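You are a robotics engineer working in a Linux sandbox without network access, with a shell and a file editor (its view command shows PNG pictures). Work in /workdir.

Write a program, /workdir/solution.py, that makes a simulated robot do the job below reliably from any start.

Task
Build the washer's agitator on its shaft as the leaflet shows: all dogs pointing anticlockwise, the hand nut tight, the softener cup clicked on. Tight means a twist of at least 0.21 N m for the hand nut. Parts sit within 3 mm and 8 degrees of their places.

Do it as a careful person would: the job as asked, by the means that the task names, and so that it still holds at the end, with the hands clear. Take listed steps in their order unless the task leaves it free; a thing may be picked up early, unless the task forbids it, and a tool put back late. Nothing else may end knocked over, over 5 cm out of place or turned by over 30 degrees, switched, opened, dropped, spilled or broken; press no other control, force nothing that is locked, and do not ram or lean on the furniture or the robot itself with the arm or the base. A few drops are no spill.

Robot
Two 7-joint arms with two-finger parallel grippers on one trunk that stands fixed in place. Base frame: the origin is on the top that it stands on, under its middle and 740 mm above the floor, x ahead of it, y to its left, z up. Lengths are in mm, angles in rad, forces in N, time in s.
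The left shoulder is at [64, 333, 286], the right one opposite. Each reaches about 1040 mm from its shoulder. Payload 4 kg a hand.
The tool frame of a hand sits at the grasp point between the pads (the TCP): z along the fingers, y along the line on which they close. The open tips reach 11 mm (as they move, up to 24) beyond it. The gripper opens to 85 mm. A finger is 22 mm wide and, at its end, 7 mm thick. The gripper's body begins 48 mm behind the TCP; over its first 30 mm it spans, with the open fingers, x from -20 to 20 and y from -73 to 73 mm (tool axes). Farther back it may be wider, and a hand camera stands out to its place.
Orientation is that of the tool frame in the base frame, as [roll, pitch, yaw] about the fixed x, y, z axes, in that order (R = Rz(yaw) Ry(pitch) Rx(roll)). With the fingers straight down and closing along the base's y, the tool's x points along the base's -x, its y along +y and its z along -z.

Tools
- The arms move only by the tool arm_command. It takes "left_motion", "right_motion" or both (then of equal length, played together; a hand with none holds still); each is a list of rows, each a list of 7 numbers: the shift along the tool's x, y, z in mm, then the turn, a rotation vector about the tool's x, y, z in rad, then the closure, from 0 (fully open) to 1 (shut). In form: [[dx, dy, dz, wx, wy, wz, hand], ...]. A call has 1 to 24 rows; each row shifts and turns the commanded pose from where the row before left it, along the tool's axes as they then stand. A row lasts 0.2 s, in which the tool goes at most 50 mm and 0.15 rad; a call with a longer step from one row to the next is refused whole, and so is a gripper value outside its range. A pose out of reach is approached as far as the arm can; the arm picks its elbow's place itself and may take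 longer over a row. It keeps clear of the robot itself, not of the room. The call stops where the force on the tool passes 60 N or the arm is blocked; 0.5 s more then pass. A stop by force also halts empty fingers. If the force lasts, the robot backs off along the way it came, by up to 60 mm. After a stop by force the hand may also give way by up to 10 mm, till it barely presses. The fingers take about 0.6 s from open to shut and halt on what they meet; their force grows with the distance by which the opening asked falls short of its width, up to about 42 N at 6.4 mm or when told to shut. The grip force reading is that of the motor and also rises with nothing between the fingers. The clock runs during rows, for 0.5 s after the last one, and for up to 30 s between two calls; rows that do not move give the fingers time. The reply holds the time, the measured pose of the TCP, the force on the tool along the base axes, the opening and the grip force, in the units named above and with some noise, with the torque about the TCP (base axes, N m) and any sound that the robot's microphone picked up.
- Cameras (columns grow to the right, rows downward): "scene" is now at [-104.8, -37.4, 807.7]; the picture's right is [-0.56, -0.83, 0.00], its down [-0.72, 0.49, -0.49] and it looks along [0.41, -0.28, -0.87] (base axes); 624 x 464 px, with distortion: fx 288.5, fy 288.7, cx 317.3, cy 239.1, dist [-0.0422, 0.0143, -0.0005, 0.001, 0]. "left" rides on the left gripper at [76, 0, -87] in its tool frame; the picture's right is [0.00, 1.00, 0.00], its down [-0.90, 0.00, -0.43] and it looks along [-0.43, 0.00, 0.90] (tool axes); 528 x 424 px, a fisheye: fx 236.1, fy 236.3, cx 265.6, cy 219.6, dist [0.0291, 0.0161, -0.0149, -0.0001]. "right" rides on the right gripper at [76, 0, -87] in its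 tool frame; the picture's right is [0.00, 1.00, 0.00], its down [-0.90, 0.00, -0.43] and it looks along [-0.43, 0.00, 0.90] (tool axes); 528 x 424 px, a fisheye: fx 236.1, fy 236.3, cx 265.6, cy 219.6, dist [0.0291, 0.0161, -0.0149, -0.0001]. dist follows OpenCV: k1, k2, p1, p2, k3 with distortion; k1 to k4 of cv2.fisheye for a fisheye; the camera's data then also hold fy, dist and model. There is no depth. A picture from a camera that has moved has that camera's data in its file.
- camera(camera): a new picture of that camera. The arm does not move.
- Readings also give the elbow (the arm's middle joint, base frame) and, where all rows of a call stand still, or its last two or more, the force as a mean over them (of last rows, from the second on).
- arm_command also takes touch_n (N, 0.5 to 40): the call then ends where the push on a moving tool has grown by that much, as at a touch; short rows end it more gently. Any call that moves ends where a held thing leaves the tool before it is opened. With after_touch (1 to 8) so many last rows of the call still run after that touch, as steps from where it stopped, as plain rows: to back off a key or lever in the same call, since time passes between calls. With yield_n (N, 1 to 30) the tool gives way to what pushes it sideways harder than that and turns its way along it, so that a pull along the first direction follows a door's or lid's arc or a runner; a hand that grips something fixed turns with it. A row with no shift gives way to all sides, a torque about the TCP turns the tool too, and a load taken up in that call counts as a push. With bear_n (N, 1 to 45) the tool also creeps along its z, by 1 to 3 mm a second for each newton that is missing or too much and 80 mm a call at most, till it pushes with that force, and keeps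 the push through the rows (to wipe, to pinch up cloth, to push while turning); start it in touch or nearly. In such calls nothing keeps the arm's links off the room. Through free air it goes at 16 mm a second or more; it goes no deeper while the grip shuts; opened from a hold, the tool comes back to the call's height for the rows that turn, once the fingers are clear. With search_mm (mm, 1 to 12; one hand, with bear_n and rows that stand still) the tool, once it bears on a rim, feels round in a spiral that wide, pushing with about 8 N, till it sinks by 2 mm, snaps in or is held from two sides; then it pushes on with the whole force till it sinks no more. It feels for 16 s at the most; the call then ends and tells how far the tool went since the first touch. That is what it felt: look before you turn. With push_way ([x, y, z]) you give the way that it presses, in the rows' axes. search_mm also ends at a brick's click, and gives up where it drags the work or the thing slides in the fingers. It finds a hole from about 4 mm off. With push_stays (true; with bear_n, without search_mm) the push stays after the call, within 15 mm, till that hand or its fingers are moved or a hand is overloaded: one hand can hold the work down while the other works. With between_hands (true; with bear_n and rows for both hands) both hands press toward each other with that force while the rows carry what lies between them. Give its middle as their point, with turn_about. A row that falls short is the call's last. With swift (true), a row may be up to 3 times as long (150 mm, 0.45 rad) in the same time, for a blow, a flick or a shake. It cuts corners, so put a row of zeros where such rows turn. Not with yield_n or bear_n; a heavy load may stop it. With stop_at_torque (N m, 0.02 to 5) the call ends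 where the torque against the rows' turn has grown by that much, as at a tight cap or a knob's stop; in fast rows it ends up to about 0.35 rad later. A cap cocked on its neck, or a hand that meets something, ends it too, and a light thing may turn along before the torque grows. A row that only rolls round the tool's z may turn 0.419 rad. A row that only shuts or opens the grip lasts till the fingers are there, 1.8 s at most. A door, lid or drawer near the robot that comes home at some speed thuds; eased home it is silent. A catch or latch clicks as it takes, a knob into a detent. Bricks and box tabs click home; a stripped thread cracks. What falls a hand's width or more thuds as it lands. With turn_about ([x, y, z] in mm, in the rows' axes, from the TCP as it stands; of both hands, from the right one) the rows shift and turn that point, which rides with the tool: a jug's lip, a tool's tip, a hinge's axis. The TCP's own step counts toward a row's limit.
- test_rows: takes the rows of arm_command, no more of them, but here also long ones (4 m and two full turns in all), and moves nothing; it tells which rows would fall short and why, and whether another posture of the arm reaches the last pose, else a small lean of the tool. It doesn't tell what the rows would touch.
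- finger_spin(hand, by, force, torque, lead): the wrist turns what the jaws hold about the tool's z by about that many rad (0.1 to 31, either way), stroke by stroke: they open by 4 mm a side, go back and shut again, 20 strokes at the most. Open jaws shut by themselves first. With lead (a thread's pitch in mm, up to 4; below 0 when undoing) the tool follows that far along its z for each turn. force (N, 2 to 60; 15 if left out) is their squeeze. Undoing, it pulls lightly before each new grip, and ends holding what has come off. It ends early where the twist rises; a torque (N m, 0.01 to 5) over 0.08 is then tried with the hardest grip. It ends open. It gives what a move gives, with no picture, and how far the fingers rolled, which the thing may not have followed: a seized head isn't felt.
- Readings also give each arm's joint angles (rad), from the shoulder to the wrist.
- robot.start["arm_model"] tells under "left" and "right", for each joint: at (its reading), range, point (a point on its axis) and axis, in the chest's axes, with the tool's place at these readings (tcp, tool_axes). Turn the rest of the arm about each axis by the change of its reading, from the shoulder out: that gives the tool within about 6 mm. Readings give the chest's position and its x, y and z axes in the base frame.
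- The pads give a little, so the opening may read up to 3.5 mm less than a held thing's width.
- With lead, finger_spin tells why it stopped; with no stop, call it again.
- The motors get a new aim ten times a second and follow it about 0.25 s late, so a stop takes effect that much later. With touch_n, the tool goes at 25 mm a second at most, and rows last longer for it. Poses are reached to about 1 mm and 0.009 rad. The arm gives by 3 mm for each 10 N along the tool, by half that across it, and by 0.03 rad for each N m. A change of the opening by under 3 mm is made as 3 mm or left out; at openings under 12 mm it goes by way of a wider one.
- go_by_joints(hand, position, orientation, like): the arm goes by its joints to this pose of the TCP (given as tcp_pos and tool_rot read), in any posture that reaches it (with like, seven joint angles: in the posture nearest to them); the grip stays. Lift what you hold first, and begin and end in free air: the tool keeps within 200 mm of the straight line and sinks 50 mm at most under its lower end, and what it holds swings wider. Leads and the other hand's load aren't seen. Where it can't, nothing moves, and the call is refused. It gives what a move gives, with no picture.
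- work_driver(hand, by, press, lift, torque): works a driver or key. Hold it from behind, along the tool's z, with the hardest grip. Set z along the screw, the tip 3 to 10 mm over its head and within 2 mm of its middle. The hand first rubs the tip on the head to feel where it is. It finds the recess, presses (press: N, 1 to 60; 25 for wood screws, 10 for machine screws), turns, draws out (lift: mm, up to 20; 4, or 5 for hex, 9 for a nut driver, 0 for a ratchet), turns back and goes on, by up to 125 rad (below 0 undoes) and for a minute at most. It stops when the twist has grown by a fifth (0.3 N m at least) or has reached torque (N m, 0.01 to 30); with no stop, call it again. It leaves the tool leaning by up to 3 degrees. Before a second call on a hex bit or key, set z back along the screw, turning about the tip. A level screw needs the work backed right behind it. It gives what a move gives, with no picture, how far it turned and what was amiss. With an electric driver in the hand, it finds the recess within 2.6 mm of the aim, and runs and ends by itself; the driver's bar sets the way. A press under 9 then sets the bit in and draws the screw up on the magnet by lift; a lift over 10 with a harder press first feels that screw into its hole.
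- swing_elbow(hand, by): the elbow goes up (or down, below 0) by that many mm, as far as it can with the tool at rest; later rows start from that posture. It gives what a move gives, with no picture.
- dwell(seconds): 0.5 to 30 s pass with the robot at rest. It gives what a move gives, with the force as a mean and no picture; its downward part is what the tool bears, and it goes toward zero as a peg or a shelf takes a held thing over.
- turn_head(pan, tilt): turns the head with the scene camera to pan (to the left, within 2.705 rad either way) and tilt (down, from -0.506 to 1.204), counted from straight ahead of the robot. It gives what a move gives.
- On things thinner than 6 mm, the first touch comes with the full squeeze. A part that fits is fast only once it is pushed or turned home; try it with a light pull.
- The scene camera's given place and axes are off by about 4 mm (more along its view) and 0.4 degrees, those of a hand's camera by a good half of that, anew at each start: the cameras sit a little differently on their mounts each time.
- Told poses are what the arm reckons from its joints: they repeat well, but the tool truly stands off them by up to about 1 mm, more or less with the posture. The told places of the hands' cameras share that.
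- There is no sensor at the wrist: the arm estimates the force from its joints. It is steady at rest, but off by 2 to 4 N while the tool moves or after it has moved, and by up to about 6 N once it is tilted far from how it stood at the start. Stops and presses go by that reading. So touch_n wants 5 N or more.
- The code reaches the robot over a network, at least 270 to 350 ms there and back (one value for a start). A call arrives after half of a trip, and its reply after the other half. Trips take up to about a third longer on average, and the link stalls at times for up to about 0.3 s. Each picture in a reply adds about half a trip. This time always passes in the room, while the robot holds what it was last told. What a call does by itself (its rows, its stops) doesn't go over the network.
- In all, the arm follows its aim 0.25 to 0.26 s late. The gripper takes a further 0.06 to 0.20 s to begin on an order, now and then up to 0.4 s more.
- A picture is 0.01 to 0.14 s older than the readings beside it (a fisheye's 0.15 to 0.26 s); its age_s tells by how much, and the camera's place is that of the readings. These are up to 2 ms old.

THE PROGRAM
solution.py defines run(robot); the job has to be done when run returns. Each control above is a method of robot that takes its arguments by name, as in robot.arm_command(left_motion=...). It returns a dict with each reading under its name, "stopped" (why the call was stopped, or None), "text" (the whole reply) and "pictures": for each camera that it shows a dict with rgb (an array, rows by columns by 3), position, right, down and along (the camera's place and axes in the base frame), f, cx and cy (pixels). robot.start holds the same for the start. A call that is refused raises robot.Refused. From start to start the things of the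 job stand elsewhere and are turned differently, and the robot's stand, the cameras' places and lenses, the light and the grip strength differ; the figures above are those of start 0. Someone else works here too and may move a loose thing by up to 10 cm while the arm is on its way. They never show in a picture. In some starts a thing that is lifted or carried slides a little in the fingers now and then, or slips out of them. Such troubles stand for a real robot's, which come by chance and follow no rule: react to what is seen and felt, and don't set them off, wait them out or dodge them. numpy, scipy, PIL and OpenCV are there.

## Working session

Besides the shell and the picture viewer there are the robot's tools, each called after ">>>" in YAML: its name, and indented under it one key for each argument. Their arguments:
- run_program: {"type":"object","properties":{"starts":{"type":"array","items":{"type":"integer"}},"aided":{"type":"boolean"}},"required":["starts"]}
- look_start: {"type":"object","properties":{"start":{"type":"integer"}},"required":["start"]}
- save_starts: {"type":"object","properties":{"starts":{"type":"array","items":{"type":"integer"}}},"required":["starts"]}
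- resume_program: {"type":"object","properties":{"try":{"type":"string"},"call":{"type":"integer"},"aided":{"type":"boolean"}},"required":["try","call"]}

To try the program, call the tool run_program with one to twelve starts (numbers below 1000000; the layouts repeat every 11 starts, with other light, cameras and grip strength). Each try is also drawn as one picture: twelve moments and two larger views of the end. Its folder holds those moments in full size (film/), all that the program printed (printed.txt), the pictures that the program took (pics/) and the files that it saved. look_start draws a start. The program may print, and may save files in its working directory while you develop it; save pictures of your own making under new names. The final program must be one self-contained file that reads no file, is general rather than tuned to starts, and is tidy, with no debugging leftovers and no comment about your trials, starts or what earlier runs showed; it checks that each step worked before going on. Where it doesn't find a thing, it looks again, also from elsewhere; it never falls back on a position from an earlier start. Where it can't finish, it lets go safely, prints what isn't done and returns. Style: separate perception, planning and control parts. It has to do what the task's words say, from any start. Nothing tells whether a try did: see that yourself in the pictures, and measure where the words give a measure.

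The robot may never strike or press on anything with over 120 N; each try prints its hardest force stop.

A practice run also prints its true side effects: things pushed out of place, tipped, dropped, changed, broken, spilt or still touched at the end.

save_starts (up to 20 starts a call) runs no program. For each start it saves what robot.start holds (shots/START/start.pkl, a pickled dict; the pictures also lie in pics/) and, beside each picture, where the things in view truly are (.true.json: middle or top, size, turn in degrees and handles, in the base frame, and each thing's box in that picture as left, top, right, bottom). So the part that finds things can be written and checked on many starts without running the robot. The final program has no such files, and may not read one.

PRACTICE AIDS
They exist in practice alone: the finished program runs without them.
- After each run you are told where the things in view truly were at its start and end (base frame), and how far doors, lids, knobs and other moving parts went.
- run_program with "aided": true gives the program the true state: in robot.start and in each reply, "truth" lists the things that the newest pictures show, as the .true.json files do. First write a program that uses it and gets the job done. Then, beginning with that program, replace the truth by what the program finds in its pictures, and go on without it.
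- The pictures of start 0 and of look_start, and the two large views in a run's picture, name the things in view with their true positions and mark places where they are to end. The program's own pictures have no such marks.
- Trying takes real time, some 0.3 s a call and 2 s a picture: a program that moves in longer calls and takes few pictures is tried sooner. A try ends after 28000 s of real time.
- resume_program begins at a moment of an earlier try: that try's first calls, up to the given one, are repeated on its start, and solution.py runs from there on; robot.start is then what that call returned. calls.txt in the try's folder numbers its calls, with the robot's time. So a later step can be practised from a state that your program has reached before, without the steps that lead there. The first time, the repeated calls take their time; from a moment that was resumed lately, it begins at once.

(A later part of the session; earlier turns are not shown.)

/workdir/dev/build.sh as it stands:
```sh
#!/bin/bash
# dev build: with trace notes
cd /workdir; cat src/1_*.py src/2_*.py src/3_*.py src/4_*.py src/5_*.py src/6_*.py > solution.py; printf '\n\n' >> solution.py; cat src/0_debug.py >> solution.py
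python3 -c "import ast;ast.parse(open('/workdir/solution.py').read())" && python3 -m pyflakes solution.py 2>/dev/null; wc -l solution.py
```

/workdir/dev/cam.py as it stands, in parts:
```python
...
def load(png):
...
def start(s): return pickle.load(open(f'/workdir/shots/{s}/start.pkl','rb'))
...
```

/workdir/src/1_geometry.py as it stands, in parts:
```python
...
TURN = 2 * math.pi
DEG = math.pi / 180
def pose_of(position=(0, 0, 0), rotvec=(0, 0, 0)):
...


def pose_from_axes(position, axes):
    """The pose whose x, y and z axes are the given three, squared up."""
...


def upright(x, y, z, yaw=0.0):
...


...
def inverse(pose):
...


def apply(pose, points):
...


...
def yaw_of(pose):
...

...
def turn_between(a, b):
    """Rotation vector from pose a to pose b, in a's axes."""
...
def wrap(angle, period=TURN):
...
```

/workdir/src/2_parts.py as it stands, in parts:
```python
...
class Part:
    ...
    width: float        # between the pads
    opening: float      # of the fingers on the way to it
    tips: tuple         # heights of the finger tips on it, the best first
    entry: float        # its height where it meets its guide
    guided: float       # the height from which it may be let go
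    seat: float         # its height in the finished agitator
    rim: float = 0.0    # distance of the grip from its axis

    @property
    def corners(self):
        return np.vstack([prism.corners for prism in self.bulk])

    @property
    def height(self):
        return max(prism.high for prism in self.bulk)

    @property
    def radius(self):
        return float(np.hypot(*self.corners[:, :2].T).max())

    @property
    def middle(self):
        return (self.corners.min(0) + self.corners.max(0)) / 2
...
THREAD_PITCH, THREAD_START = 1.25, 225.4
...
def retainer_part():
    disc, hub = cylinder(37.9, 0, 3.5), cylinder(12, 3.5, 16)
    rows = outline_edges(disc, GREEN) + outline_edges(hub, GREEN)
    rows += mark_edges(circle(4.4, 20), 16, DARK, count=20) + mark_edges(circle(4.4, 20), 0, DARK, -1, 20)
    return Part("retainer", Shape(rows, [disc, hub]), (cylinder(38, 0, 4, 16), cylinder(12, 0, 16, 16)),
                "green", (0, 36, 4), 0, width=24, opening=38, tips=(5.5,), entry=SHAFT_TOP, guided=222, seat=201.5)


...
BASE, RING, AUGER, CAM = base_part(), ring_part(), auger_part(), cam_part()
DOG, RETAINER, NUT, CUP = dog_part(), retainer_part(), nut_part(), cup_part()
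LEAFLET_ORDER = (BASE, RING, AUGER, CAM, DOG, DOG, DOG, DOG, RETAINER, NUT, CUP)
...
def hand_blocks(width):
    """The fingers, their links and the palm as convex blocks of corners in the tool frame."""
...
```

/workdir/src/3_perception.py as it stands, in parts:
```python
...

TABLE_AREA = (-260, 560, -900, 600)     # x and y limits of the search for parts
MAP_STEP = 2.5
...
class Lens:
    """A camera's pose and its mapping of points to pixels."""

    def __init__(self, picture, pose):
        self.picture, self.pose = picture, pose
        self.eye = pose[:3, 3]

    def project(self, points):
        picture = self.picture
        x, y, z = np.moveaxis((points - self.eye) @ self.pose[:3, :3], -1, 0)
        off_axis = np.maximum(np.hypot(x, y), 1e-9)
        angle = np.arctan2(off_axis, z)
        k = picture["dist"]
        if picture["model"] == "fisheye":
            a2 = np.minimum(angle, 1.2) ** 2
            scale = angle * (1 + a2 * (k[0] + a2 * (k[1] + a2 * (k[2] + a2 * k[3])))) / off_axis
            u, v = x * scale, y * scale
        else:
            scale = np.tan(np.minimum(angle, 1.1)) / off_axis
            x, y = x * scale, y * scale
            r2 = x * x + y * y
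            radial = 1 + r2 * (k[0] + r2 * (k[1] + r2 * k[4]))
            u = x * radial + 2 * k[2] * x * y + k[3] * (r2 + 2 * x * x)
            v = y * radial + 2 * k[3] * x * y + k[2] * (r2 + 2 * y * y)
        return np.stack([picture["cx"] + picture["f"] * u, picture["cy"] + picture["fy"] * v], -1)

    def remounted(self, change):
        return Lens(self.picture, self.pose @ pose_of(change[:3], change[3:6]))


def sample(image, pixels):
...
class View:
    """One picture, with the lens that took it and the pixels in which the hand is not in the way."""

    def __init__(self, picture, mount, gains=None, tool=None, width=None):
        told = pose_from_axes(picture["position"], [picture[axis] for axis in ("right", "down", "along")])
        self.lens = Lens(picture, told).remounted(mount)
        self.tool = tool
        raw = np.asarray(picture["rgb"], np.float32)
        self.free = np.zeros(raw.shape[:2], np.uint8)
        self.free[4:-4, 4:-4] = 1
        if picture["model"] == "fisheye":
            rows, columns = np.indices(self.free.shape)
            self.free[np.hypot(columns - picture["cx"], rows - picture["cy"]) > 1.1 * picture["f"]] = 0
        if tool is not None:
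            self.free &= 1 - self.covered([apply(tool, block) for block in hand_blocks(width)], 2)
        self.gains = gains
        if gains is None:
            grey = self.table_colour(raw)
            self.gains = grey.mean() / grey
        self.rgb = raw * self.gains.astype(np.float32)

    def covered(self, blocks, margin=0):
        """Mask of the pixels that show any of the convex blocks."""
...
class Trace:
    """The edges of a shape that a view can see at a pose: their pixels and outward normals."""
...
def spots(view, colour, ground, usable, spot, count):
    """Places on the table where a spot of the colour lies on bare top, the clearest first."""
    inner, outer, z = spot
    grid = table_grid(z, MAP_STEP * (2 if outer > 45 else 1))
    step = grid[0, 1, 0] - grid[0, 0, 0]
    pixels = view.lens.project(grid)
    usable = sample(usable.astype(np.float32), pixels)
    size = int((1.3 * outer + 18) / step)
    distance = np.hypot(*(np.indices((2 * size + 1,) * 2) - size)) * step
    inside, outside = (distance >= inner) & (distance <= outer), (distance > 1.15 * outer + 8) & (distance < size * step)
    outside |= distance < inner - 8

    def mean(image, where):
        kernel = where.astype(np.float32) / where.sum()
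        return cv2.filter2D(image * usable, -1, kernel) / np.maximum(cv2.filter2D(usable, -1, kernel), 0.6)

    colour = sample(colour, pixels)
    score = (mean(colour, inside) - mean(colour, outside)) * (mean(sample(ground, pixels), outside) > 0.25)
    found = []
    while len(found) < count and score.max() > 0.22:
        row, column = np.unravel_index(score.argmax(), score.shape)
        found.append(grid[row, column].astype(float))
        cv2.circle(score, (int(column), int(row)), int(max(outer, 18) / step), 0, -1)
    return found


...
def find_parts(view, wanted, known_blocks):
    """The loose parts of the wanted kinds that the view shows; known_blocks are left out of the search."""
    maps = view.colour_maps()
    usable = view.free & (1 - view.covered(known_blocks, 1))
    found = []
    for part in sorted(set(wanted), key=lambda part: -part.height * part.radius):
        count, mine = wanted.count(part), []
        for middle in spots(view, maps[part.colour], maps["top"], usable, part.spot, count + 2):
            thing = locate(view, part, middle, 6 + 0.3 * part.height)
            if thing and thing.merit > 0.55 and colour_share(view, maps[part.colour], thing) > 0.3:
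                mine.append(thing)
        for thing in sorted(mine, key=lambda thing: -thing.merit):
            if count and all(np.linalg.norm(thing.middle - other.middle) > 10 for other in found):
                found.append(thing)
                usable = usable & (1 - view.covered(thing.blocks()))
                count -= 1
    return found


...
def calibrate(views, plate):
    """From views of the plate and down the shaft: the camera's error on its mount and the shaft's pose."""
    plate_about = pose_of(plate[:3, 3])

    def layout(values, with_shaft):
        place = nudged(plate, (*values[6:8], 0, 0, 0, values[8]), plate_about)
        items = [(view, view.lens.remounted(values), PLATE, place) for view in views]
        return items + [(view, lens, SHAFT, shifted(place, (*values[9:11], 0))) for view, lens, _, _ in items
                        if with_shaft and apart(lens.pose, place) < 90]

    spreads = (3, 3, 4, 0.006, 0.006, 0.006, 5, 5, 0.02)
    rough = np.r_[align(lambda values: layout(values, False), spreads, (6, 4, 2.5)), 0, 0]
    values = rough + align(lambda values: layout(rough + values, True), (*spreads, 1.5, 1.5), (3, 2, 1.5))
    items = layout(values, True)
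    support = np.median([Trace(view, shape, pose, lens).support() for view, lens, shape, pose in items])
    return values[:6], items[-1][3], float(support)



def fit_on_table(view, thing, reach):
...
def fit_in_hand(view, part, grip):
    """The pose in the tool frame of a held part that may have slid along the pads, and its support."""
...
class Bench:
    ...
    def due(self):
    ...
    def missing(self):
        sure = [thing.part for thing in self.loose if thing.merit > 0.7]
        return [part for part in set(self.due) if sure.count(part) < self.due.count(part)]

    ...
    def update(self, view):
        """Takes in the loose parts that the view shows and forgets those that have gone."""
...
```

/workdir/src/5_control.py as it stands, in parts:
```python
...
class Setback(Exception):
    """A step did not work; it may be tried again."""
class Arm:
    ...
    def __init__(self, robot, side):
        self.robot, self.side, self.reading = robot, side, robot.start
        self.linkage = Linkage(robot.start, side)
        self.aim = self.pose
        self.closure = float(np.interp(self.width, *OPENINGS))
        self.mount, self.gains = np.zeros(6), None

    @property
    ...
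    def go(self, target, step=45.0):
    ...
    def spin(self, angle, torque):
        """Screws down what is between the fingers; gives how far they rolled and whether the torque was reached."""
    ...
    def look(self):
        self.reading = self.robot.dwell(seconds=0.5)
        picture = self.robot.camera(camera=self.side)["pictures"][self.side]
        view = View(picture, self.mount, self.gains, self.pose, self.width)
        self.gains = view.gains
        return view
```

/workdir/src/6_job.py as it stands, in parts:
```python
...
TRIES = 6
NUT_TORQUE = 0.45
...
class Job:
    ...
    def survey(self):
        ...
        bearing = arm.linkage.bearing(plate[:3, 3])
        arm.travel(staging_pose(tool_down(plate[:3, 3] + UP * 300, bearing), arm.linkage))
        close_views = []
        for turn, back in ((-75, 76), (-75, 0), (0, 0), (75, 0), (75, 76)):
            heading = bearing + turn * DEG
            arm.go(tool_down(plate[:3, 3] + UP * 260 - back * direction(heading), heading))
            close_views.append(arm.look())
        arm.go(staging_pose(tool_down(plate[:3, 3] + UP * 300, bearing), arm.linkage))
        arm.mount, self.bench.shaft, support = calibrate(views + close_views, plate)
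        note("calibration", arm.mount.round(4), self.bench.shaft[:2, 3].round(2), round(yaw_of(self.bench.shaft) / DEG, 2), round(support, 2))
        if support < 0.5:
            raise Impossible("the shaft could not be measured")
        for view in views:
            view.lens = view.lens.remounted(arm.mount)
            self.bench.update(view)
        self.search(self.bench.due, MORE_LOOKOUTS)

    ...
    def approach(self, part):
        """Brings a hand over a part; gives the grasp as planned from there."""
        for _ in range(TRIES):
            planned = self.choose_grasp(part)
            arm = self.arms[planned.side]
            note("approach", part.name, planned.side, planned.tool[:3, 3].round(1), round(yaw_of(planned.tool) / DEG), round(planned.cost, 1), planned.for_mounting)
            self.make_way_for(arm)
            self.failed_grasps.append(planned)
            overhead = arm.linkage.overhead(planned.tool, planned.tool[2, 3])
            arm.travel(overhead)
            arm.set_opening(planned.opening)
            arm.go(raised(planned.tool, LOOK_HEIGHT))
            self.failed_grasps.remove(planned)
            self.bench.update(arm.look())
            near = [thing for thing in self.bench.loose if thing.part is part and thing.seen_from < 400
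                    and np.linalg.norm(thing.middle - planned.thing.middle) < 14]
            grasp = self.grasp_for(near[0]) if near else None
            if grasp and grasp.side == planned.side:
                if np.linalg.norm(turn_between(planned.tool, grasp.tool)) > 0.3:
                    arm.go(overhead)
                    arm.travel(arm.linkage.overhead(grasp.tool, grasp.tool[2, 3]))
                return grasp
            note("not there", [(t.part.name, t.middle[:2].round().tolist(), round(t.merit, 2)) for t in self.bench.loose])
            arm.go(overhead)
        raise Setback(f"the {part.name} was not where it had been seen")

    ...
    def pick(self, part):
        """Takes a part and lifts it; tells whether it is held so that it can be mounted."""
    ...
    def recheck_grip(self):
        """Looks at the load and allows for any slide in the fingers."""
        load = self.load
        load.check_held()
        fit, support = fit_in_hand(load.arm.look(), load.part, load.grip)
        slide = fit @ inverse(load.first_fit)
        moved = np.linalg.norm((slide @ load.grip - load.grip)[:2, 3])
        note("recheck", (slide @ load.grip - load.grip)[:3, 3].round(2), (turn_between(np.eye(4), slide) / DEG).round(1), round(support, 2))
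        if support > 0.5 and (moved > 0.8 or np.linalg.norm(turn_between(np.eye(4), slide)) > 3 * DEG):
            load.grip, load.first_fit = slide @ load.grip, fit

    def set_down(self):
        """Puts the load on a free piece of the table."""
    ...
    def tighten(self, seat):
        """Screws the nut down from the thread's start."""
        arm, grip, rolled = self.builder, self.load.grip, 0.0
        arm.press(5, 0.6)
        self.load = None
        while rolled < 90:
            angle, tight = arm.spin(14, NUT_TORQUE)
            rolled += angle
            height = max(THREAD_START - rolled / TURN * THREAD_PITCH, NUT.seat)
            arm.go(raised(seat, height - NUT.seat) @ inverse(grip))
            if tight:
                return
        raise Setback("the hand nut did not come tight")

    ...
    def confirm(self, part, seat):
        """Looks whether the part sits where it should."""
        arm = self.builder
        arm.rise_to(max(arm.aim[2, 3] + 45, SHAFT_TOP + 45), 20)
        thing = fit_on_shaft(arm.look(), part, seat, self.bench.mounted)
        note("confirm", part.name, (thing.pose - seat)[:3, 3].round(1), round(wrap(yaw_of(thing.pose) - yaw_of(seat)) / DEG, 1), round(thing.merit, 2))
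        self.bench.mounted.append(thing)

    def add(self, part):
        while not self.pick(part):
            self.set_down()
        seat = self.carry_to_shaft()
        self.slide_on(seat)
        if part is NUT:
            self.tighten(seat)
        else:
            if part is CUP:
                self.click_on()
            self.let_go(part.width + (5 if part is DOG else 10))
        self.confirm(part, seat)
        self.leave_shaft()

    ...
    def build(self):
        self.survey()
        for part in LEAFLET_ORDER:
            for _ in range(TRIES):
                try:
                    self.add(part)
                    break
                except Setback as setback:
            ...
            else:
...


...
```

View /workdir/tmp/a.png

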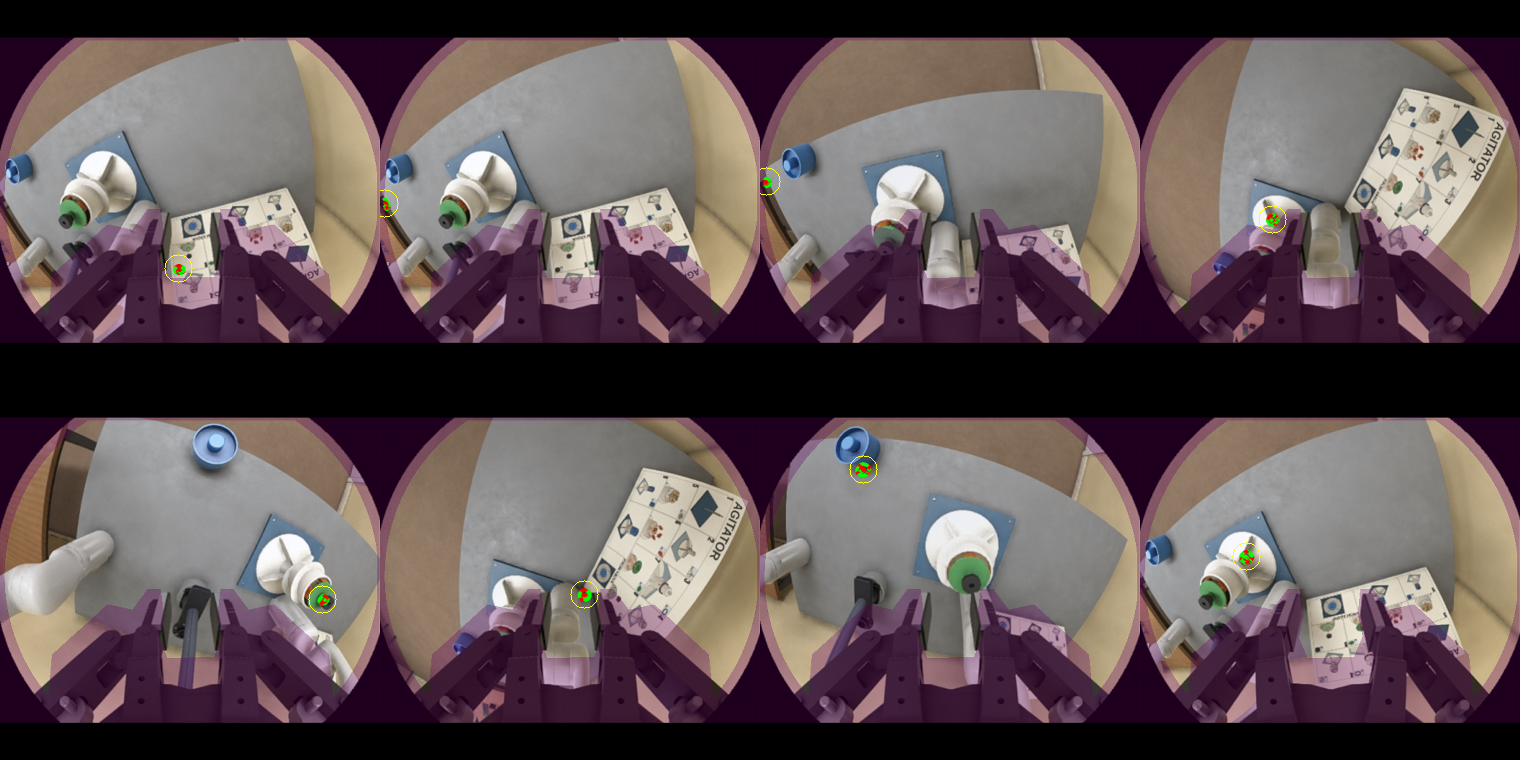

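```bash
cd /workdir; python3 - <<'E'
import re
def sub(f,a,b,n=1):
    s=open(f).read(); assert s.count(a)>=1,(f,a); open(f,'w').write(s.replace(a,b) if n==0 else s.replace(a,b,n))
P='src/3_perception.py'
sub(P,'''    def __init__(self, picture, mount, gains=None, tool=None, width=None):
        told = pose_from_axes(picture["position"], [picture[axis] for axis in ("right", "down", "along")])
        self.lens = Lens(picture, told).remounted(mount)
        self.tool = tool
        raw = np.asarray(picture["rgb"], np.float32)
        self.free = np.zeros(raw.shape[:2], np.uint8)
        self.free[4:-4, 4:-4] = 1
        if picture["model"] == "fisheye":
            rows, columns = np.indices(self.free.shape)
            self.free[np.hypot(columns - picture["cx"], rows - picture["cy"]) > 1.1 * picture["f"]] = 0
        if tool is not None:
            self.free &= 1 - self.covered([apply(tool, block) for block in hand_blocks(width)], 2)
''','''    def __init__(self, picture, tool, mount, width, gains=None):
        self.lens, self.tool = Lens(picture, tool @ mount), tool
        raw = np.asarray(picture["rgb"], np.float32)
        self.free = np.zeros(raw.shape[:2], np.uint8)
        self.free[4:-4, 4:-4] = 1
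        rows, columns = np.indices(self.free.shape)
        self.free[np.hypot(columns - picture["cx"], rows - picture["cy"]) > 1.1 * picture["f"]] = 0
        self.free &= 1 - self.covered([apply(tool, block) for block in hand_blocks(width)], 2)
''')
s=open(P).read()
a=s.index('        k = picture["dist"]'); b=s.index('    def remounted')
s=s[:a]+'''        k, a2 = picture["dist"], np.minimum(angle, 1.2) ** 2
        scale = angle * (1 + a2 * (k[0] + a2 * (k[1] + a2 * (k[2] + a2 * k[3])))) / off_axis
        return np.stack([picture["cx"] + picture["f"] * x * scale, picture["cy"] + picture["fy"] * y * scale], -1)

'''+s[b:]
open(P,'w').write(s)
sub(P,'"""A camera\'s pose and its mapping of points to pixels."""','"""A fisheye camera\'s pose and its mapping of points to pixels."""')
sub(P,'''    usable = sample(usable.astype(np.float32), pixels)
''','''    sight = view.lens.eye - grid
    usable = sample(usable.astype(np.float32), pixels) * (sight[..., 2] > 0.55 * np.linalg.norm(sight, axis=-1))
''')
sub(P,'''            if thing and thing.merit > 0.55 and colour_share''','''            if thing and thing.merit > part.least_merit and colour_share''')
sub(P,'''        sure = [thing.part for thing in self.loose if thing.merit > 0.7]
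        return [part for part in set(self.due) if sure.count(part) < self.due.count(part)]''','''        found = [thing.part for thing in self.loose]
        return [part for part in set(self.due) if found.count(part) < self.due.count(part)]''')
sub(P,'''    return values[:6], items[-1][3], float(support)


''','''    return pose_of(values[:3], values[3:6]), items[-1][3], float(support)

''')
sub(P,'TABLE_AREA = (-260,','TABLE_AREA = (-200,')
sub('src/2_parts.py','''    @property
    def corners(self):''','''    @property
    def least_merit(self):
        """Shadows and print can look like a dark part, so it has to fit better."""
        return 0.75 if self.colour == "dark" else 0.55

    @property
    def corners(self):''')
sub('src/2_parts.py','guided=222, seat=201.5','guided=211, seat=201.5')
C='src/5_control.py'
sub(C,'''        self.mount, self.gains = np.zeros(6), None
''','''        picture = robot.start["pictures"][side]
        camera = pose_from_axes(picture["position"], [picture[axis] for axis in ("right", "down", "along")])
        self.mount, self.gains = inverse(self.pose) @ camera, None
''')
sub(C,'''        view = View(picture, self.mount, self.gains, self.pose, self.width)
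''','''        view = View(picture, self.pose, self.mount, self.width, self.gains)
        trace_look(self, view)
''')
J='src/6_job.py'
sub(J,'''        arm.mount, self.bench.shaft, support = calibrate(views + close_views, plate)
        note("calibration", arm.mount.round(4), ''','''        error, self.bench.shaft, support = calibrate(views + close_views, plate)
        arm.mount = arm.mount @ error
        note("calibration", error[:3, 3].round(2), ''')
sub(J,'view.lens = view.lens.remounted(arm.mount)','view.lens = Lens(view.lens.picture, view.tool @ arm.mount)')
sub(J,'''        fit, support = fit_in_hand(load.arm.look(), load.part, load.grip)
''','''        view = load.arm.look()
        kept = Trace(view, load.part.shape, view.tool @ load.grip).support()
        fit, support = fit_in_hand(view, load.part, load.grip)
''')
sub(J,'''.round(1), round(support, 2))
        if support > 0.5 and (moved > 0.8 or np.linalg.norm(turn_between(np.eye(4), slide)) > 3 * DEG):
''','''.round(1), round(kept, 2), round(support, 2))
        if support > max(0.5, kept + 0.2):
            note("SLID")
''')
sub(J,'''        moved = np.linalg.norm((slide @ load.grip - load.grip)[:2, 3])
''','')
s=open(J).read()
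a=s.index('        while rolled < 90:'); b=s.index('        raise Setback("the hand nut did not come tight")')
s=s[:a]+'''        for _ in range(TRIES):
            angle, tight = arm.spin(20, NUT_TORQUE)
            rolled += angle
            note("spin", angle, tight)
            height = max(THREAD_START - rolled / TURN * THREAD_PITCH, NUT.seat)
            turn = yaw_of(arm.pose @ grip) - yaw_of(seat)
            arm.go(seat @ upright(0, 0, height - NUT.seat, turn) @ inverse(grip))
            if tight:
                return
'''+s[b:]
s=s.replace('''        while not self.pick(part):
            self.set_down()
''','''        if not self.pick(part):
            self.set_down()
            raise Setback(f"the {part.name} had to be set down")
''')
s=s.replace('''        for part in LEAFLET_ORDER:
            for _ in range(TRIES):''','''        for part in LEAFLET_ORDER:
            for _ in range(3):''').replace('''        """Brings a hand over a part; gives the grasp as planned from there."""
        for _ in range(TRIES):''','''        """Brings a hand over a part; gives the grasp as planned from there."""
        for _ in range(3):''')
s=s.replace('''        self.bench.mounted.append(thing)
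''','''        self.bench.mounted.append(thing)
        if part is CAM:
            thing.pose = seat @ upright(0, 0, 0, wrap(yaw_of(thing.pose) - yaw_of(seat)))
''')
open(J,'w').write(s)
E
cat > src/0_debug.py <<'E'
CALLS = [0]
CALL_LIMIT = 800
def note(*words):
    with open("trace.txt", "a") as f: print(*words, file=f)
def trace(arm, tag=""):
    r = arm.reading; h = arm.side
    extra = [l for l in r['text'].split('\n') if not l.startswith(('left', 'right', 'chest', 'head', 't:', 'truth'))]
    note('   ', CALLS[0], h[0], r['t'], r[h + '_tcp_pos'], r[h + '_tool_rot'], 'F', r[h + '_contact_force'], 'w', r[h + '_grip_width'], r[h + '_grasp_force'], 'q', [round(q, 1) for q in r[h + '_joint angles']], tag or '', *[e[:110] for e in extra])
def trace_look(arm, view):
    import pickle
    with open("looks.pkl", "ab") as f: pickle.dump(dict(call=CALLS[0], side=arm.side, tool=view.tool, mount=arm.mount, width=arm.width, gains=view.gains, truth=LAST.get('truth')), f)
    note('    look', CALLS[0])
LAST = {}
class DevLimit(BaseException): pass
class Counted:
    def __init__(self, robot): self._robot = robot; self.start = robot.start; self.Refused = robot.Refused
    def __getattr__(self, name):
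        def call(**kw):
            CALLS[0] += 1
            if CALLS[0] > CALL_LIMIT: raise DevLimit()
            r = getattr(self._robot, name)(**kw); LAST.clear(); LAST.update(r); return r
        return call
if 'run' in globals():
    _run = run
    def run(robot):
        try: _run(Counted(robot))
        except DevLimit: print("DEV LIMIT")
        print("calls", CALLS[0])
E
bash dev/build.sh
```

```text
1414 solution.py
```

>>> run_program:
  starts: [11,12,13]
  aided: true

```text
start 11: the program ran to its end; ended at 788 s after 357 calls; force stops 0; side effects: none; picture: runs/023_start11/film.png
truly, at the start (base frame, mm): vaned base middle [171.0, -612.0, 83.0], turned 70.0 degrees; thrust ring middle [323.0, -409.0, 4.0], turned 33.0 degrees; spiral auger middle [165.0, -35.0, 47.0], turned 94.0 degrees; drive cam middle [321.0, -45.0, 12.0], turned 97.0 degrees; agitator dog middle [68.0, 118.0, 9.0], turned 15.0 degrees; agitator dog middle [386.0, -222.0, 9.0], turned -106.0 degrees; agitator dog middle [311.0, 223.0, 9.0], turned 51.0 degrees; agitator dog middle [416.0, -110.0, 9.0], turned -92.0 degrees; dog retainer middle [378.0, -551.0, 8.0], turned -159.0 degrees; hand nut middle [401.0, -276.0, 9.0], turned -53.0 degrees; softener cup middle [417.0, 99.0, 48.0], turned 148.0 degrees
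truly, at the end (base frame, mm): vaned base middle [200.0, -250.0, 95.0], turned -180.0 degrees; thrust ring middle [201.0, -249.0, 93.0], turned 103.0 degrees; spiral auger middle [200.0, -250.0, 144.0], turned 65.0 degrees; drive cam middle [201.0, -251.0, 189.0], turned 90.0 degrees; agitator dog middle [208.0, -283.0, 192.0], turned -95.0 degrees; agitator dog middle [169.0, -258.0, 192.0], turned -180.0 degrees; agitator dog middle [193.0, -219.0, 192.0], turned 92.0 degrees; agitator dog middle [232.0, -244.0, 192.0], turned -3.0 degrees; dog retainer middle [200.0, -249.0, 209.0], turned -100.0 degrees; hand nut middle [200.0, -250.0, 226.0], turned -68.0 degrees; softener cup middle [200.0, -250.0, 232.0], turned 133.0 degrees
The agitator is built.
calls 357

start 12: the program ran to its end; ended at 870 s after 386 calls; force stops 0; side effects: none; picture: runs/023_start12/film.png
truly, at the start (base frame, mm): vaned base middle [187.0, -560.0, 83.0], turned 75.0 degrees; thrust ring middle [404.0, -223.0, 4.0], turned 0.0 degrees; spiral auger middle [136.0, 12.0, 47.0], turned 93.0 degrees; drive cam middle [366.0, -56.0, 12.0], turned -138.0 degrees; agitator dog middle [388.0, 173.0, 9.0], turned -22.0 degrees; agitator dog middle [234.0, -29.0, 9.0], turned 180.0 degrees; agitator dog middle [318.0, 114.0, 9.0], turned -21.0 degrees; agitator dog middle [430.0, -154.0, 9.0], turned 163.0 degrees; dog retainer middle [379.0, -556.0, 8.0], turned 21.0 degrees; hand nut middle [379.0, 95.0, 9.0], turned -67.0 degrees; softener cup middle [201.0, 236.0, 48.0], turned -74.0 degrees
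truly, at the end (base frame, mm): vaned base middle [200.0, -251.0, 95.0], turned 180.0 degrees; thrust ring middle [200.0, -251.0, 93.0], turned 13.0 degrees; spiral auger middle [200.0, -251.0, 144.0], turned 48.0 degrees; drive cam middle [200.0, -251.0, 189.0], turned 180.0 degrees; agitator dog middle [207.0, -282.0, 192.0], turned -94.0 degrees; agitator dog middle [169.0, -258.0, 192.0], turned -179.0 degrees; agitator dog middle [232.0, -244.0, 192.0], turned -1.0 degrees; agitator dog middle [193.0, -219.0, 192.0], turned 90.0 degrees; dog retainer middle [200.0, -251.0, 209.0], turned 81.0 degrees; hand nut middle [200.0, -250.0, 226.0], turned -129.0 degrees; softener cup middle [200.0, -251.0, 232.0], turned -119.0 degrees
Trying again: the fingers did not close on the dog.
The agitator is built.
calls 386

start 13: the program ran to its end; ended at 515 s after 312 calls; force stops 0; side effects: none; picture: runs/023_start13/film.png
truly, at the start (base frame, mm): vaned base middle [196.0, -531.0, 83.0], turned -179.0 degrees; thrust ring middle [377.0, -250.0, 4.0], turned 72.0 degrees; spiral auger middle [242.0, 17.0, 47.0], turned 91.0 degrees; drive cam middle [407.0, -9.0, 12.0], turned 87.0 degrees; agitator dog middle [390.0, -124.0, 9.0], turned -91.0 degrees; agitator dog middle [317.0, -77.0, 9.0], turned 88.0 degrees; agitator dog middle [25.0, -208.0, 9.0], turned 118.0 degrees; agitator dog middle [358.0, 93.0, 9.0], turned 139.0 degrees; dog retainer middle [367.0, -478.0, 8.0], turned -154.0 degrees; hand nut middle [411.0, -346.0, 9.0], turned -134.0 degrees; softener cup middle [140.0, 195.0, 48.0], turned 142.0 degrees
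truly, at the end (base frame, mm): vaned base middle [200.0, -250.0, 95.0], turned -89.0 degrees; spiral auger middle [200.0, -251.0, 144.0], turned 62.0 degrees; drive cam middle [201.0, -250.0, 189.0], turned 90.0 degrees; agitator dog middle [208.0, -281.0, 192.0], turned -91.0 degrees; agitator dog middle [169.0, -257.0, 192.0], turned -179.0 degrees; agitator dog middle [25.0, -208.0, 9.0], turned 118.0 degrees; agitator dog middle [193.0, -219.0, 192.0], turned 92.0 degrees; dog retainer middle [367.0, -478.0, 8.0], turned -154.0 degrees; hand nut middle [411.0, -346.0, 9.0], turned -134.0 degrees; softener cup middle [140.0, 195.0, 48.0], turned 142.0 degrees; leaflet middle [-119.0, -517.0, 133.0], turned 86.0 degrees
Trying again: the dog was not where it had been seen.
Trying again: the dog was not where it had been seen.
Trying again: the dog was not where it had been seen.
Stopped: the dog could not be mounted. Not mounted: dog, retainer, hand nut, softener cup.
calls 312
```

```bash
cd /workdir; for s in 11 12 13; do echo == $s; grep -v '^    ' runs/023_start$s/trace.txt | grep -v '^map' | cut -c1-170; done
```

```text
== 11
calibration [0.77 0.63 4.56] [ 199.72 -249.85] 0.13 0.85
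approach vaned base right [ 171.5 -611.8  174.3] -75 0.1 True
grip vaned base [ -0.59   0.9  174.6 ] -144.1 0.8 moved [0.03 0.35]
recheck [ 0.41  0.11 -0.27] [-0.   0.1  0. ] 0.64 0.83
lowered vaned base [-0.5  0.3 -0.1] 11.9
confirm vaned base [-0.1  0.4  0.7] 0.8 0.9
approach thrust ring right [ 322.8 -408.7   21.8] -45 0.5 True
grip thrust ring [-0.49  0.2  21.9 ] -45.0 0.66 moved [-0.49  0.38]
recheck [ 0.12 -0.12 -0.05] [ 0.1 -0.5  0. ] 0.69 0.77
lowered thrust ring [-0.3  0.1 75.4] 164.4
confirm thrust ring [-0.4  0.4 -0.7] 0.0 0.97
approach auger right [201.8 -57.2 100.4] 60 0.0 True
grip auger [ -1.09 -45.04  99.77] 59.7 0.82 moved [-0.31 -0.24]
recheck [0.26 0.08 0.31] [-0.   0.2 -0. ] 0.74 0.77
lowered auger [-0.3 -0.  -0.2] 96.8
confirm auger [ 0.6 -0.5  0.2] 0.0 0.84
approach drive cam right [322.  -45.6  37.7] 45 0.0 True
grip drive cam [-4.70e-01 -3.00e-02  3.82e+01] 37.5 0.69 moved [ 0.05 -0.31]
recheck [ 0.58  0.05 -0.46] [-0.1  0.3  0. ] 0.64 0.87
SLID
lowered drive cam [0.1 0.2 0.5] 177.5
confirm drive cam [0.8 0.9 3.2] 0.7 0.83
approach dog right [ 67.1 111.5  34.5] 109 0.3 True
grip dog [5.00e-02 3.00e-02 3.48e+01] 89.9 0.67 moved [-0.01 -0.24]
recheck [-2.15  0.01  1.83] [-0.  -2.9 -0.1] 0.71 0.83
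lowered dog [ 0.3  0.2 -0.4] 182.6
confirm dog [ 0.1 -0.2 -0.1] 0.2 1.0
approach dog right [ 408.5 -110.1   34.5] -3 0.6 True
grip dog [ 0.24  0.2  34.6 ] 89.8 0.85 moved [-0.22  0.11]
recheck [ 1.01  0.01 -0.73] [-0.   1.8  0.1] 0.69 0.76
lowered dog [ 0.6  0.2 -0.1] 182.9
confirm dog [-0.   0.  -0.3] 0.4 1.0
approach dog right [ 378.5 -220.2   34.5] -16 0.6 True
grip dog [-0.5  -0.14 35.  ] 90.9 0.74 moved [-0.35  0.02]
recheck [-0.64  0.02  0.56] [ 0.  -0.8 -0.3] 0.62 0.75
lowered dog [-0.1  0.9 -0.4] 182.6
confirm dog [-0.   0.1  1.2] 0.3 0.95
approach dog right [318.3 219.6  34.5] -34 1.7 True
grip dog [-4.60e-01 -2.00e-02  3.48e+01] -90.7 0.91 moved [-0.22  0.28]
recheck [-0.18 -0.01  0.28] [ 0.  -0.2 -0. ] 0.83 0.94
lowered dog [ 0.3  0.3 -0.4] 182.6
confirm dog [-0.   0.4 -1.4] 1.8 1.0
approach retainer right [ 378.3 -551.3   29.7] -30 0.1 True
grip retainer [-1.35 -0.04 29.7 ] -29.8 0.92 moved [-1.38  0.48]
recheck [-0.01 -0.02  0.35] [ 0.  -0.1  0. ] 0.82 0.88
lowered retainer [ 0.1 -0.1 14.2] 215.7
lowered retainer [ 0.  -0.2 13.8] 215.3
lowered retainer [-0.5  0.3 -0.5] 201.0
confirm retainer [-0.2  0.3  0.1] 0.0 0.66
approach hand nut right [ 400.4 -275.8   27.7] 15 0.1 True
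grip hand nut [-0.35  0.24 27.5 ] 15.1 0.96 moved [-0.48 -0.4 ]
recheck [-0.33 -0.07  0.47] [ 0.  -0.2  0. ] 0.92 1.0
lowered hand nut [-0.2 -0.4  7.2] 224.7
spin 17.453 False
spin 15.708 False
spin 4.939 True
confirm hand nut [ 0.5  0.6 -0.7] 0.0 0.88
approach softener cup right [416.4  98.9  99.2] 45 0.1 True
grip softener cup [-4.00e-02 -1.60e-01  9.86e+01] 44.9 0.71 moved [ 0.16 -0.14]
recheck [-0.24 -0.03  0.18] [ 0.  -0.1 -0.1] 0.73 0.88
lowered softener cup [ 0.3 -0.   1.1] 185.1
confirm softener cup [ 0.3 -0.1  1. ] 0.0 0.77
== 12
calibration [-0.1   0.5   2.48] [ 199.04 -251.06] -0.13 0.86
approach vaned base right [ 184.9 -558.8  174.3] -60 0.0 True
grip vaned base [-5.200e-01  2.000e-02  1.741e+02] -134.5 0.74 moved [-0.32  0.2 ]
recheck [ 0.03 -0.11 -0.45] [0. 0. 0.] 0.85 0.86
lowered vaned base [-0.  -0.6 -0.2] 11.8
confirm vaned base [ 0.2 -0.1  0.3] -0.6 0.83
approach thrust ring right [ 403.  -226.2   21.8] 15 0.0 True
grip thrust ring [ 0.06 -0.03 21.8 ] 15.1 0.95 moved [-0.29 -0.22]
recheck [ 0.11 -0.09 -0.16] [ 0.1 -0.5  0. ] 0.89 0.83
lowered thrust ring [-0.3 -0.3 74.3] 163.3
confirm thrust ring [-0.2 -0.3 -0.2] 0.0 0.97
approach auger right [179.2   4.3 100.4] 75 0.1 True
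grip auger [  0.45 -44.68  99.93] 75.0 0.79 moved [0.19 0.15]
recheck [0.02 0.08 0.25] [-0.  -0.1  0. ] 0.8 0.85
lowered auger [ 0.  -0.5  0.2] 97.2
confirm auger [ 0.9 -0.8  0.3] 0.0 0.9
approach drive cam right [366.8 -59.4  37.7] 45 0.1 True
grip drive cam [-0.47 -0.22 38.1 ] 3.1 0.73 moved [-0.21 -0.24]
recheck [0.21 0.04 0.08] [ 0.  -0.4  0.1] 0.75 0.75
lowered drive cam [-0.2  0.3  0.4] 177.4
confirm drive cam [ 0.1 -0.1 -0.2] -0.4 0.88
approach dog right [314.8 106.3  34.5] 71 0.2 True
SETBACK the fingers did not close on the dog
approach dog right [384.4 165.   34.5] 70 0.2 True
grip dog [-0.14 -0.26 35.1 ] 91.8 0.7 moved [-0.45  0.29]
recheck [-2.96 -0.06  2.08] [ 0.1 -4.6 -0.2] 0.58 0.83
SLID
lowered dog [ 0.7 -0.7 13. ] 196.0
lowered dog [ 1.5 -1.3 13.3] 196.3
lowered dog [-0.7  0.3 -1.9] 181.1
confirm dog [ 0.1  0.4 -0.9] 0.2 1.0
approach dog right [233.  -22.3  34.5] 85 0.4 True
grip dog [-0.79 -0.2  35.  ] -97.8 0.91 moved [-0.6  -0.84]
recheck [ 0.34 -0.05 -0.42] [ 0.1  0.2 -0.1] 0.87 0.85
lowered dog [ 0.5  0.3 -0.1] 182.9
confirm dog [ 0.4 -0.1 -0.8] 0.6 1.0
approach dog right [247.1  49.3  34.5] 76 0.2 True
grip dog [ 0.   -0.11 35.1 ] 88.3 0.7 moved [-0.54  0.29]
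recheck [-0.18 -0.09  0.45] [ 0.1  0.4 -0.1] 0.57 0.76
lowered dog [ 0.4  0.2 -0.3] 182.7
confirm dog [-0.1 -0.7 -2. ] 0.0 1.0
approach dog right [ 430.7 -147.3   34.5] 74 0.8 True
grip dog [ 2.00e-02 -2.30e-01  3.46e+01] -90.9 0.9 moved [-0.23  0.19]
recheck [ 0.21 -0.1  -0.27] [0.1 0.1 0.2] 0.82 0.86
lowered dog [0.1 0.7 0.1] 183.1
confirm dog [-0.1 -0.1 -0.6] 0.6 0.98
approach retainer right [ 378.1 -554.6   29.7] -30 0.1 True
grip retainer [-2.0e-02 -2.6e-01  2.9e+01] -29.8 0.88 moved [-0.23 -0.16]
recheck [0.16 0.03 0.01] [-0.1  0.1 -0. ] 0.88 0.96
lowered retainer [-0.2 -0.1  0.4] 201.9
confirm retainer [ 0.  -0.3  0.7] 0.0 0.7
approach hand nut right [378.3  94.5  27.7] 60 0.1 True
grip hand nut [ 0.28 -0.05 28.  ] 59.8 0.94 moved [-0.25  0.03]
recheck [-0.07 -0.    0.  ] [-0.  -0.2 -0. ] 0.89 0.98
lowered hand nut [0.  0.3 7.9] 225.4
spin 17.453 False
spin 12.566 False
spin 8.517 True
confirm hand nut [-0.3  1.2  0.6] 0.0 0.89
approach softener cup right [200.2 235.9  99.2] 75 0.0 True
grip softener cup [-6.40e-01 -1.00e-02  9.89e+01] 74.8 0.86 moved [-0.32 -0.56]
recheck [-0.19 -0.05  0.24] [ 0.  -0.1  0. ] 0.84 0.88
lowered softener cup [0.4 0.1 1.4] 185.4
confirm softener cup [-0.1 -0.3  0.8] 0.0 0.81
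== 13
calibration [-0.06 -1.1  -1.83] [ 199.9  -249.95] 0.05 0.84
approach vaned base right [ 196.4 -530.3  174.3] -60 0.1 True
grip vaned base [ -0.8    0.22 173.6 ] -149.0 0.82 moved [-0.14  0.59]
recheck [ 0.3  -0.07 -0.28] [0.  0.1 0.1] 0.64 0.84
lowered vaned base [-0.3 -0.2 -0. ] 12.0
confirm vaned base [0.2 0.4 0.9] 1.4 0.81
approach thrust ring right [ 376.4 -250.3   21.8] 15 0.0 True
grip thrust ring [-0.51  0.1  21.5 ] 14.9 0.9 moved [-0.43 -0.42]
recheck [ 0.24 -0.04 -0.45] [ 0.  -0.2 -0. ] 0.83 0.8
lowered thrust ring [-0.8 -0.  75.3] 164.3
confirm thrust ring [0.5 0.6 0.7] 0.0 0.97
approach auger right [281.9  -4.4 100.4] 60 0.1 True
grip auger [ -0.87 -44.65  99.86] 59.9 0.78 moved [-0.64 -0.75]
recheck [0.13 0.09 0.14] [-0.  0.  0.] 0.77 0.78
lowered auger [-0.5 -0.5 -0.2] 96.8
confirm auger [ 0.1 -0.6  0.4] 0.0 0.78
approach drive cam right [406.8  -7.   37.7] 45 0.0 True
grip drive cam [-1.90e-01  1.00e-02  3.82e+01] 47.7 0.75 moved [-0.6  -0.14]
recheck [ 0.28  0.1  -0.28] [-0.1  0.2  0. ] 0.72 0.88
lowered drive cam [-0.  -0.2  0. ] 177.0
confirm drive cam [1.  1.  3.3] 0.9 0.88
approach dog right [362.   99.   34.5] 47 0.1 True
grip dog [-6.00e-02 -2.00e-02  3.55e+01] -89.8 0.88 moved [-0.19 -0.16]
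recheck [ 0.12 -0.06 -0.08] [0.1 0.4 0. ] 0.83 0.88
lowered dog [ 0.6  0.2 -0.2] 182.8
confirm dog [ 0.2 -0.1 -2.2] 0.4 1.0
approach dog right [ 382.7 -123.6   34.5] -1 0.6 True
grip dog [-0.42  0.13 34.7 ] 89.3 0.92 moved [-0.44 -0.09]
recheck [-1.31  0.02  1.71] [-0.  -0.2 -0. ] 0.86 0.81
lowered dog [ 0.1  0.4 -0.4] 182.6
confirm dog [0.  0.3 0.3] 0.1 1.0
approach dog right [324.6 -78.5  34.5] -2 0.8 True
grip dog [-0.91 -0.06 34.9 ] -90.3 0.96 moved [-0.73 -0.12]
recheck [-0.38  0.07  0.57] [-0.   0.4 -0.3] 0.79 0.84
lowered dog [-0.3 -0.2 -0.5] 182.5
confirm dog [ 0.1  0.1 -1.3] 0.5 1.0
approach dog left [  30.3 -203.5   34.5] -151 31.3 False
not there [('dog', [24.0, -207.0], 0.88), ('retainer', [367.0, -480.0], 1.0), ('hand nut', [411.0, -347.0], 1.0), ('softener cup', [140.0, 195.0], 0.85)]
approach dog left [  30.3 -203.5   34.5] -151 31.3 False
not there [('dog', [24.0, -207.0], 0.88), ('retainer', [367.0, -480.0], 1.0), ('hand nut', [411.0, -347.0], 1.0), ('softener cup', [140.0, 195.0], 0.85)]
approach dog left [  30.3 -203.5   34.5] -151 31.3 False
not there [('dog', [24.0, -207.0], 0.88), ('retainer', [367.0, -480.0], 1.0), ('hand nut', [411.0, -347.0], 1.0), ('softener cup', [140.0, 195.0], 0.85)]
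SETBACK the dog was not where it had been seen
approach dog left [  30.3 -203.5   34.5] -151 31.3 False
not there [('dog', [24.0, -207.0], 0.88), ('retainer', [367.0, -480.0], 1.0), ('hand nut', [411.0, -347.0], 1.0), ('softener cup', [140.0, 195.0], 0.85)]
approach dog left [  30.3 -203.5   34.5] -151 31.3 False
not there [('dog', [24.0, -207.0], 0.88), ('retainer', [367.0, -480.0], 1.0), ('hand nut', [411.0, -347.0], 1.0), ('softener cup', [140.0, 195.0], 0.85)]
approach dog left [  30.3 -203.5   34.5] -151 31.3 False
not there [('dog', [24.0, -207.0], 0.88), ('retainer', [367.0, -480.0], 1.0), ('hand nut', [411.0, -347.0], 1.0), ('softener cup', [140.0, 195.0], 0.85)]
SETBACK the dog was not where it had been seen
approach dog left [  30.3 -203.5   34.5] -151 31.3 False
not there [('dog', [24.0, -207.0], 0.88), ('retainer', [367.0, -480.0], 1.0), ('hand nut', [411.0, -347.0], 1.0), ('softener cup', [140.0, 195.0], 0.85)]
approach dog left [  30.3 -203.5   34.5] -151 31.3 False
not there [('dog', [24.0, -207.0], 0.88), ('retainer', [367.0, -480.0], 1.0), ('hand nut', [411.0, -347.0], 1.0), ('softener cup', [140.0, 195.0], 0.85)]
approach dog left [  30.3 -203.5   34.5] -151 31.3 False
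not there [('dog', [24.0, -207.0], 0.88), ('retainer', [367.0, -480.0], 1.0), ('hand nut', [411.0, -347.0], 1.0), ('softener cup', [140.0, 195.0], 0.85)]
SETBACK the dog was not where it had been seen
```

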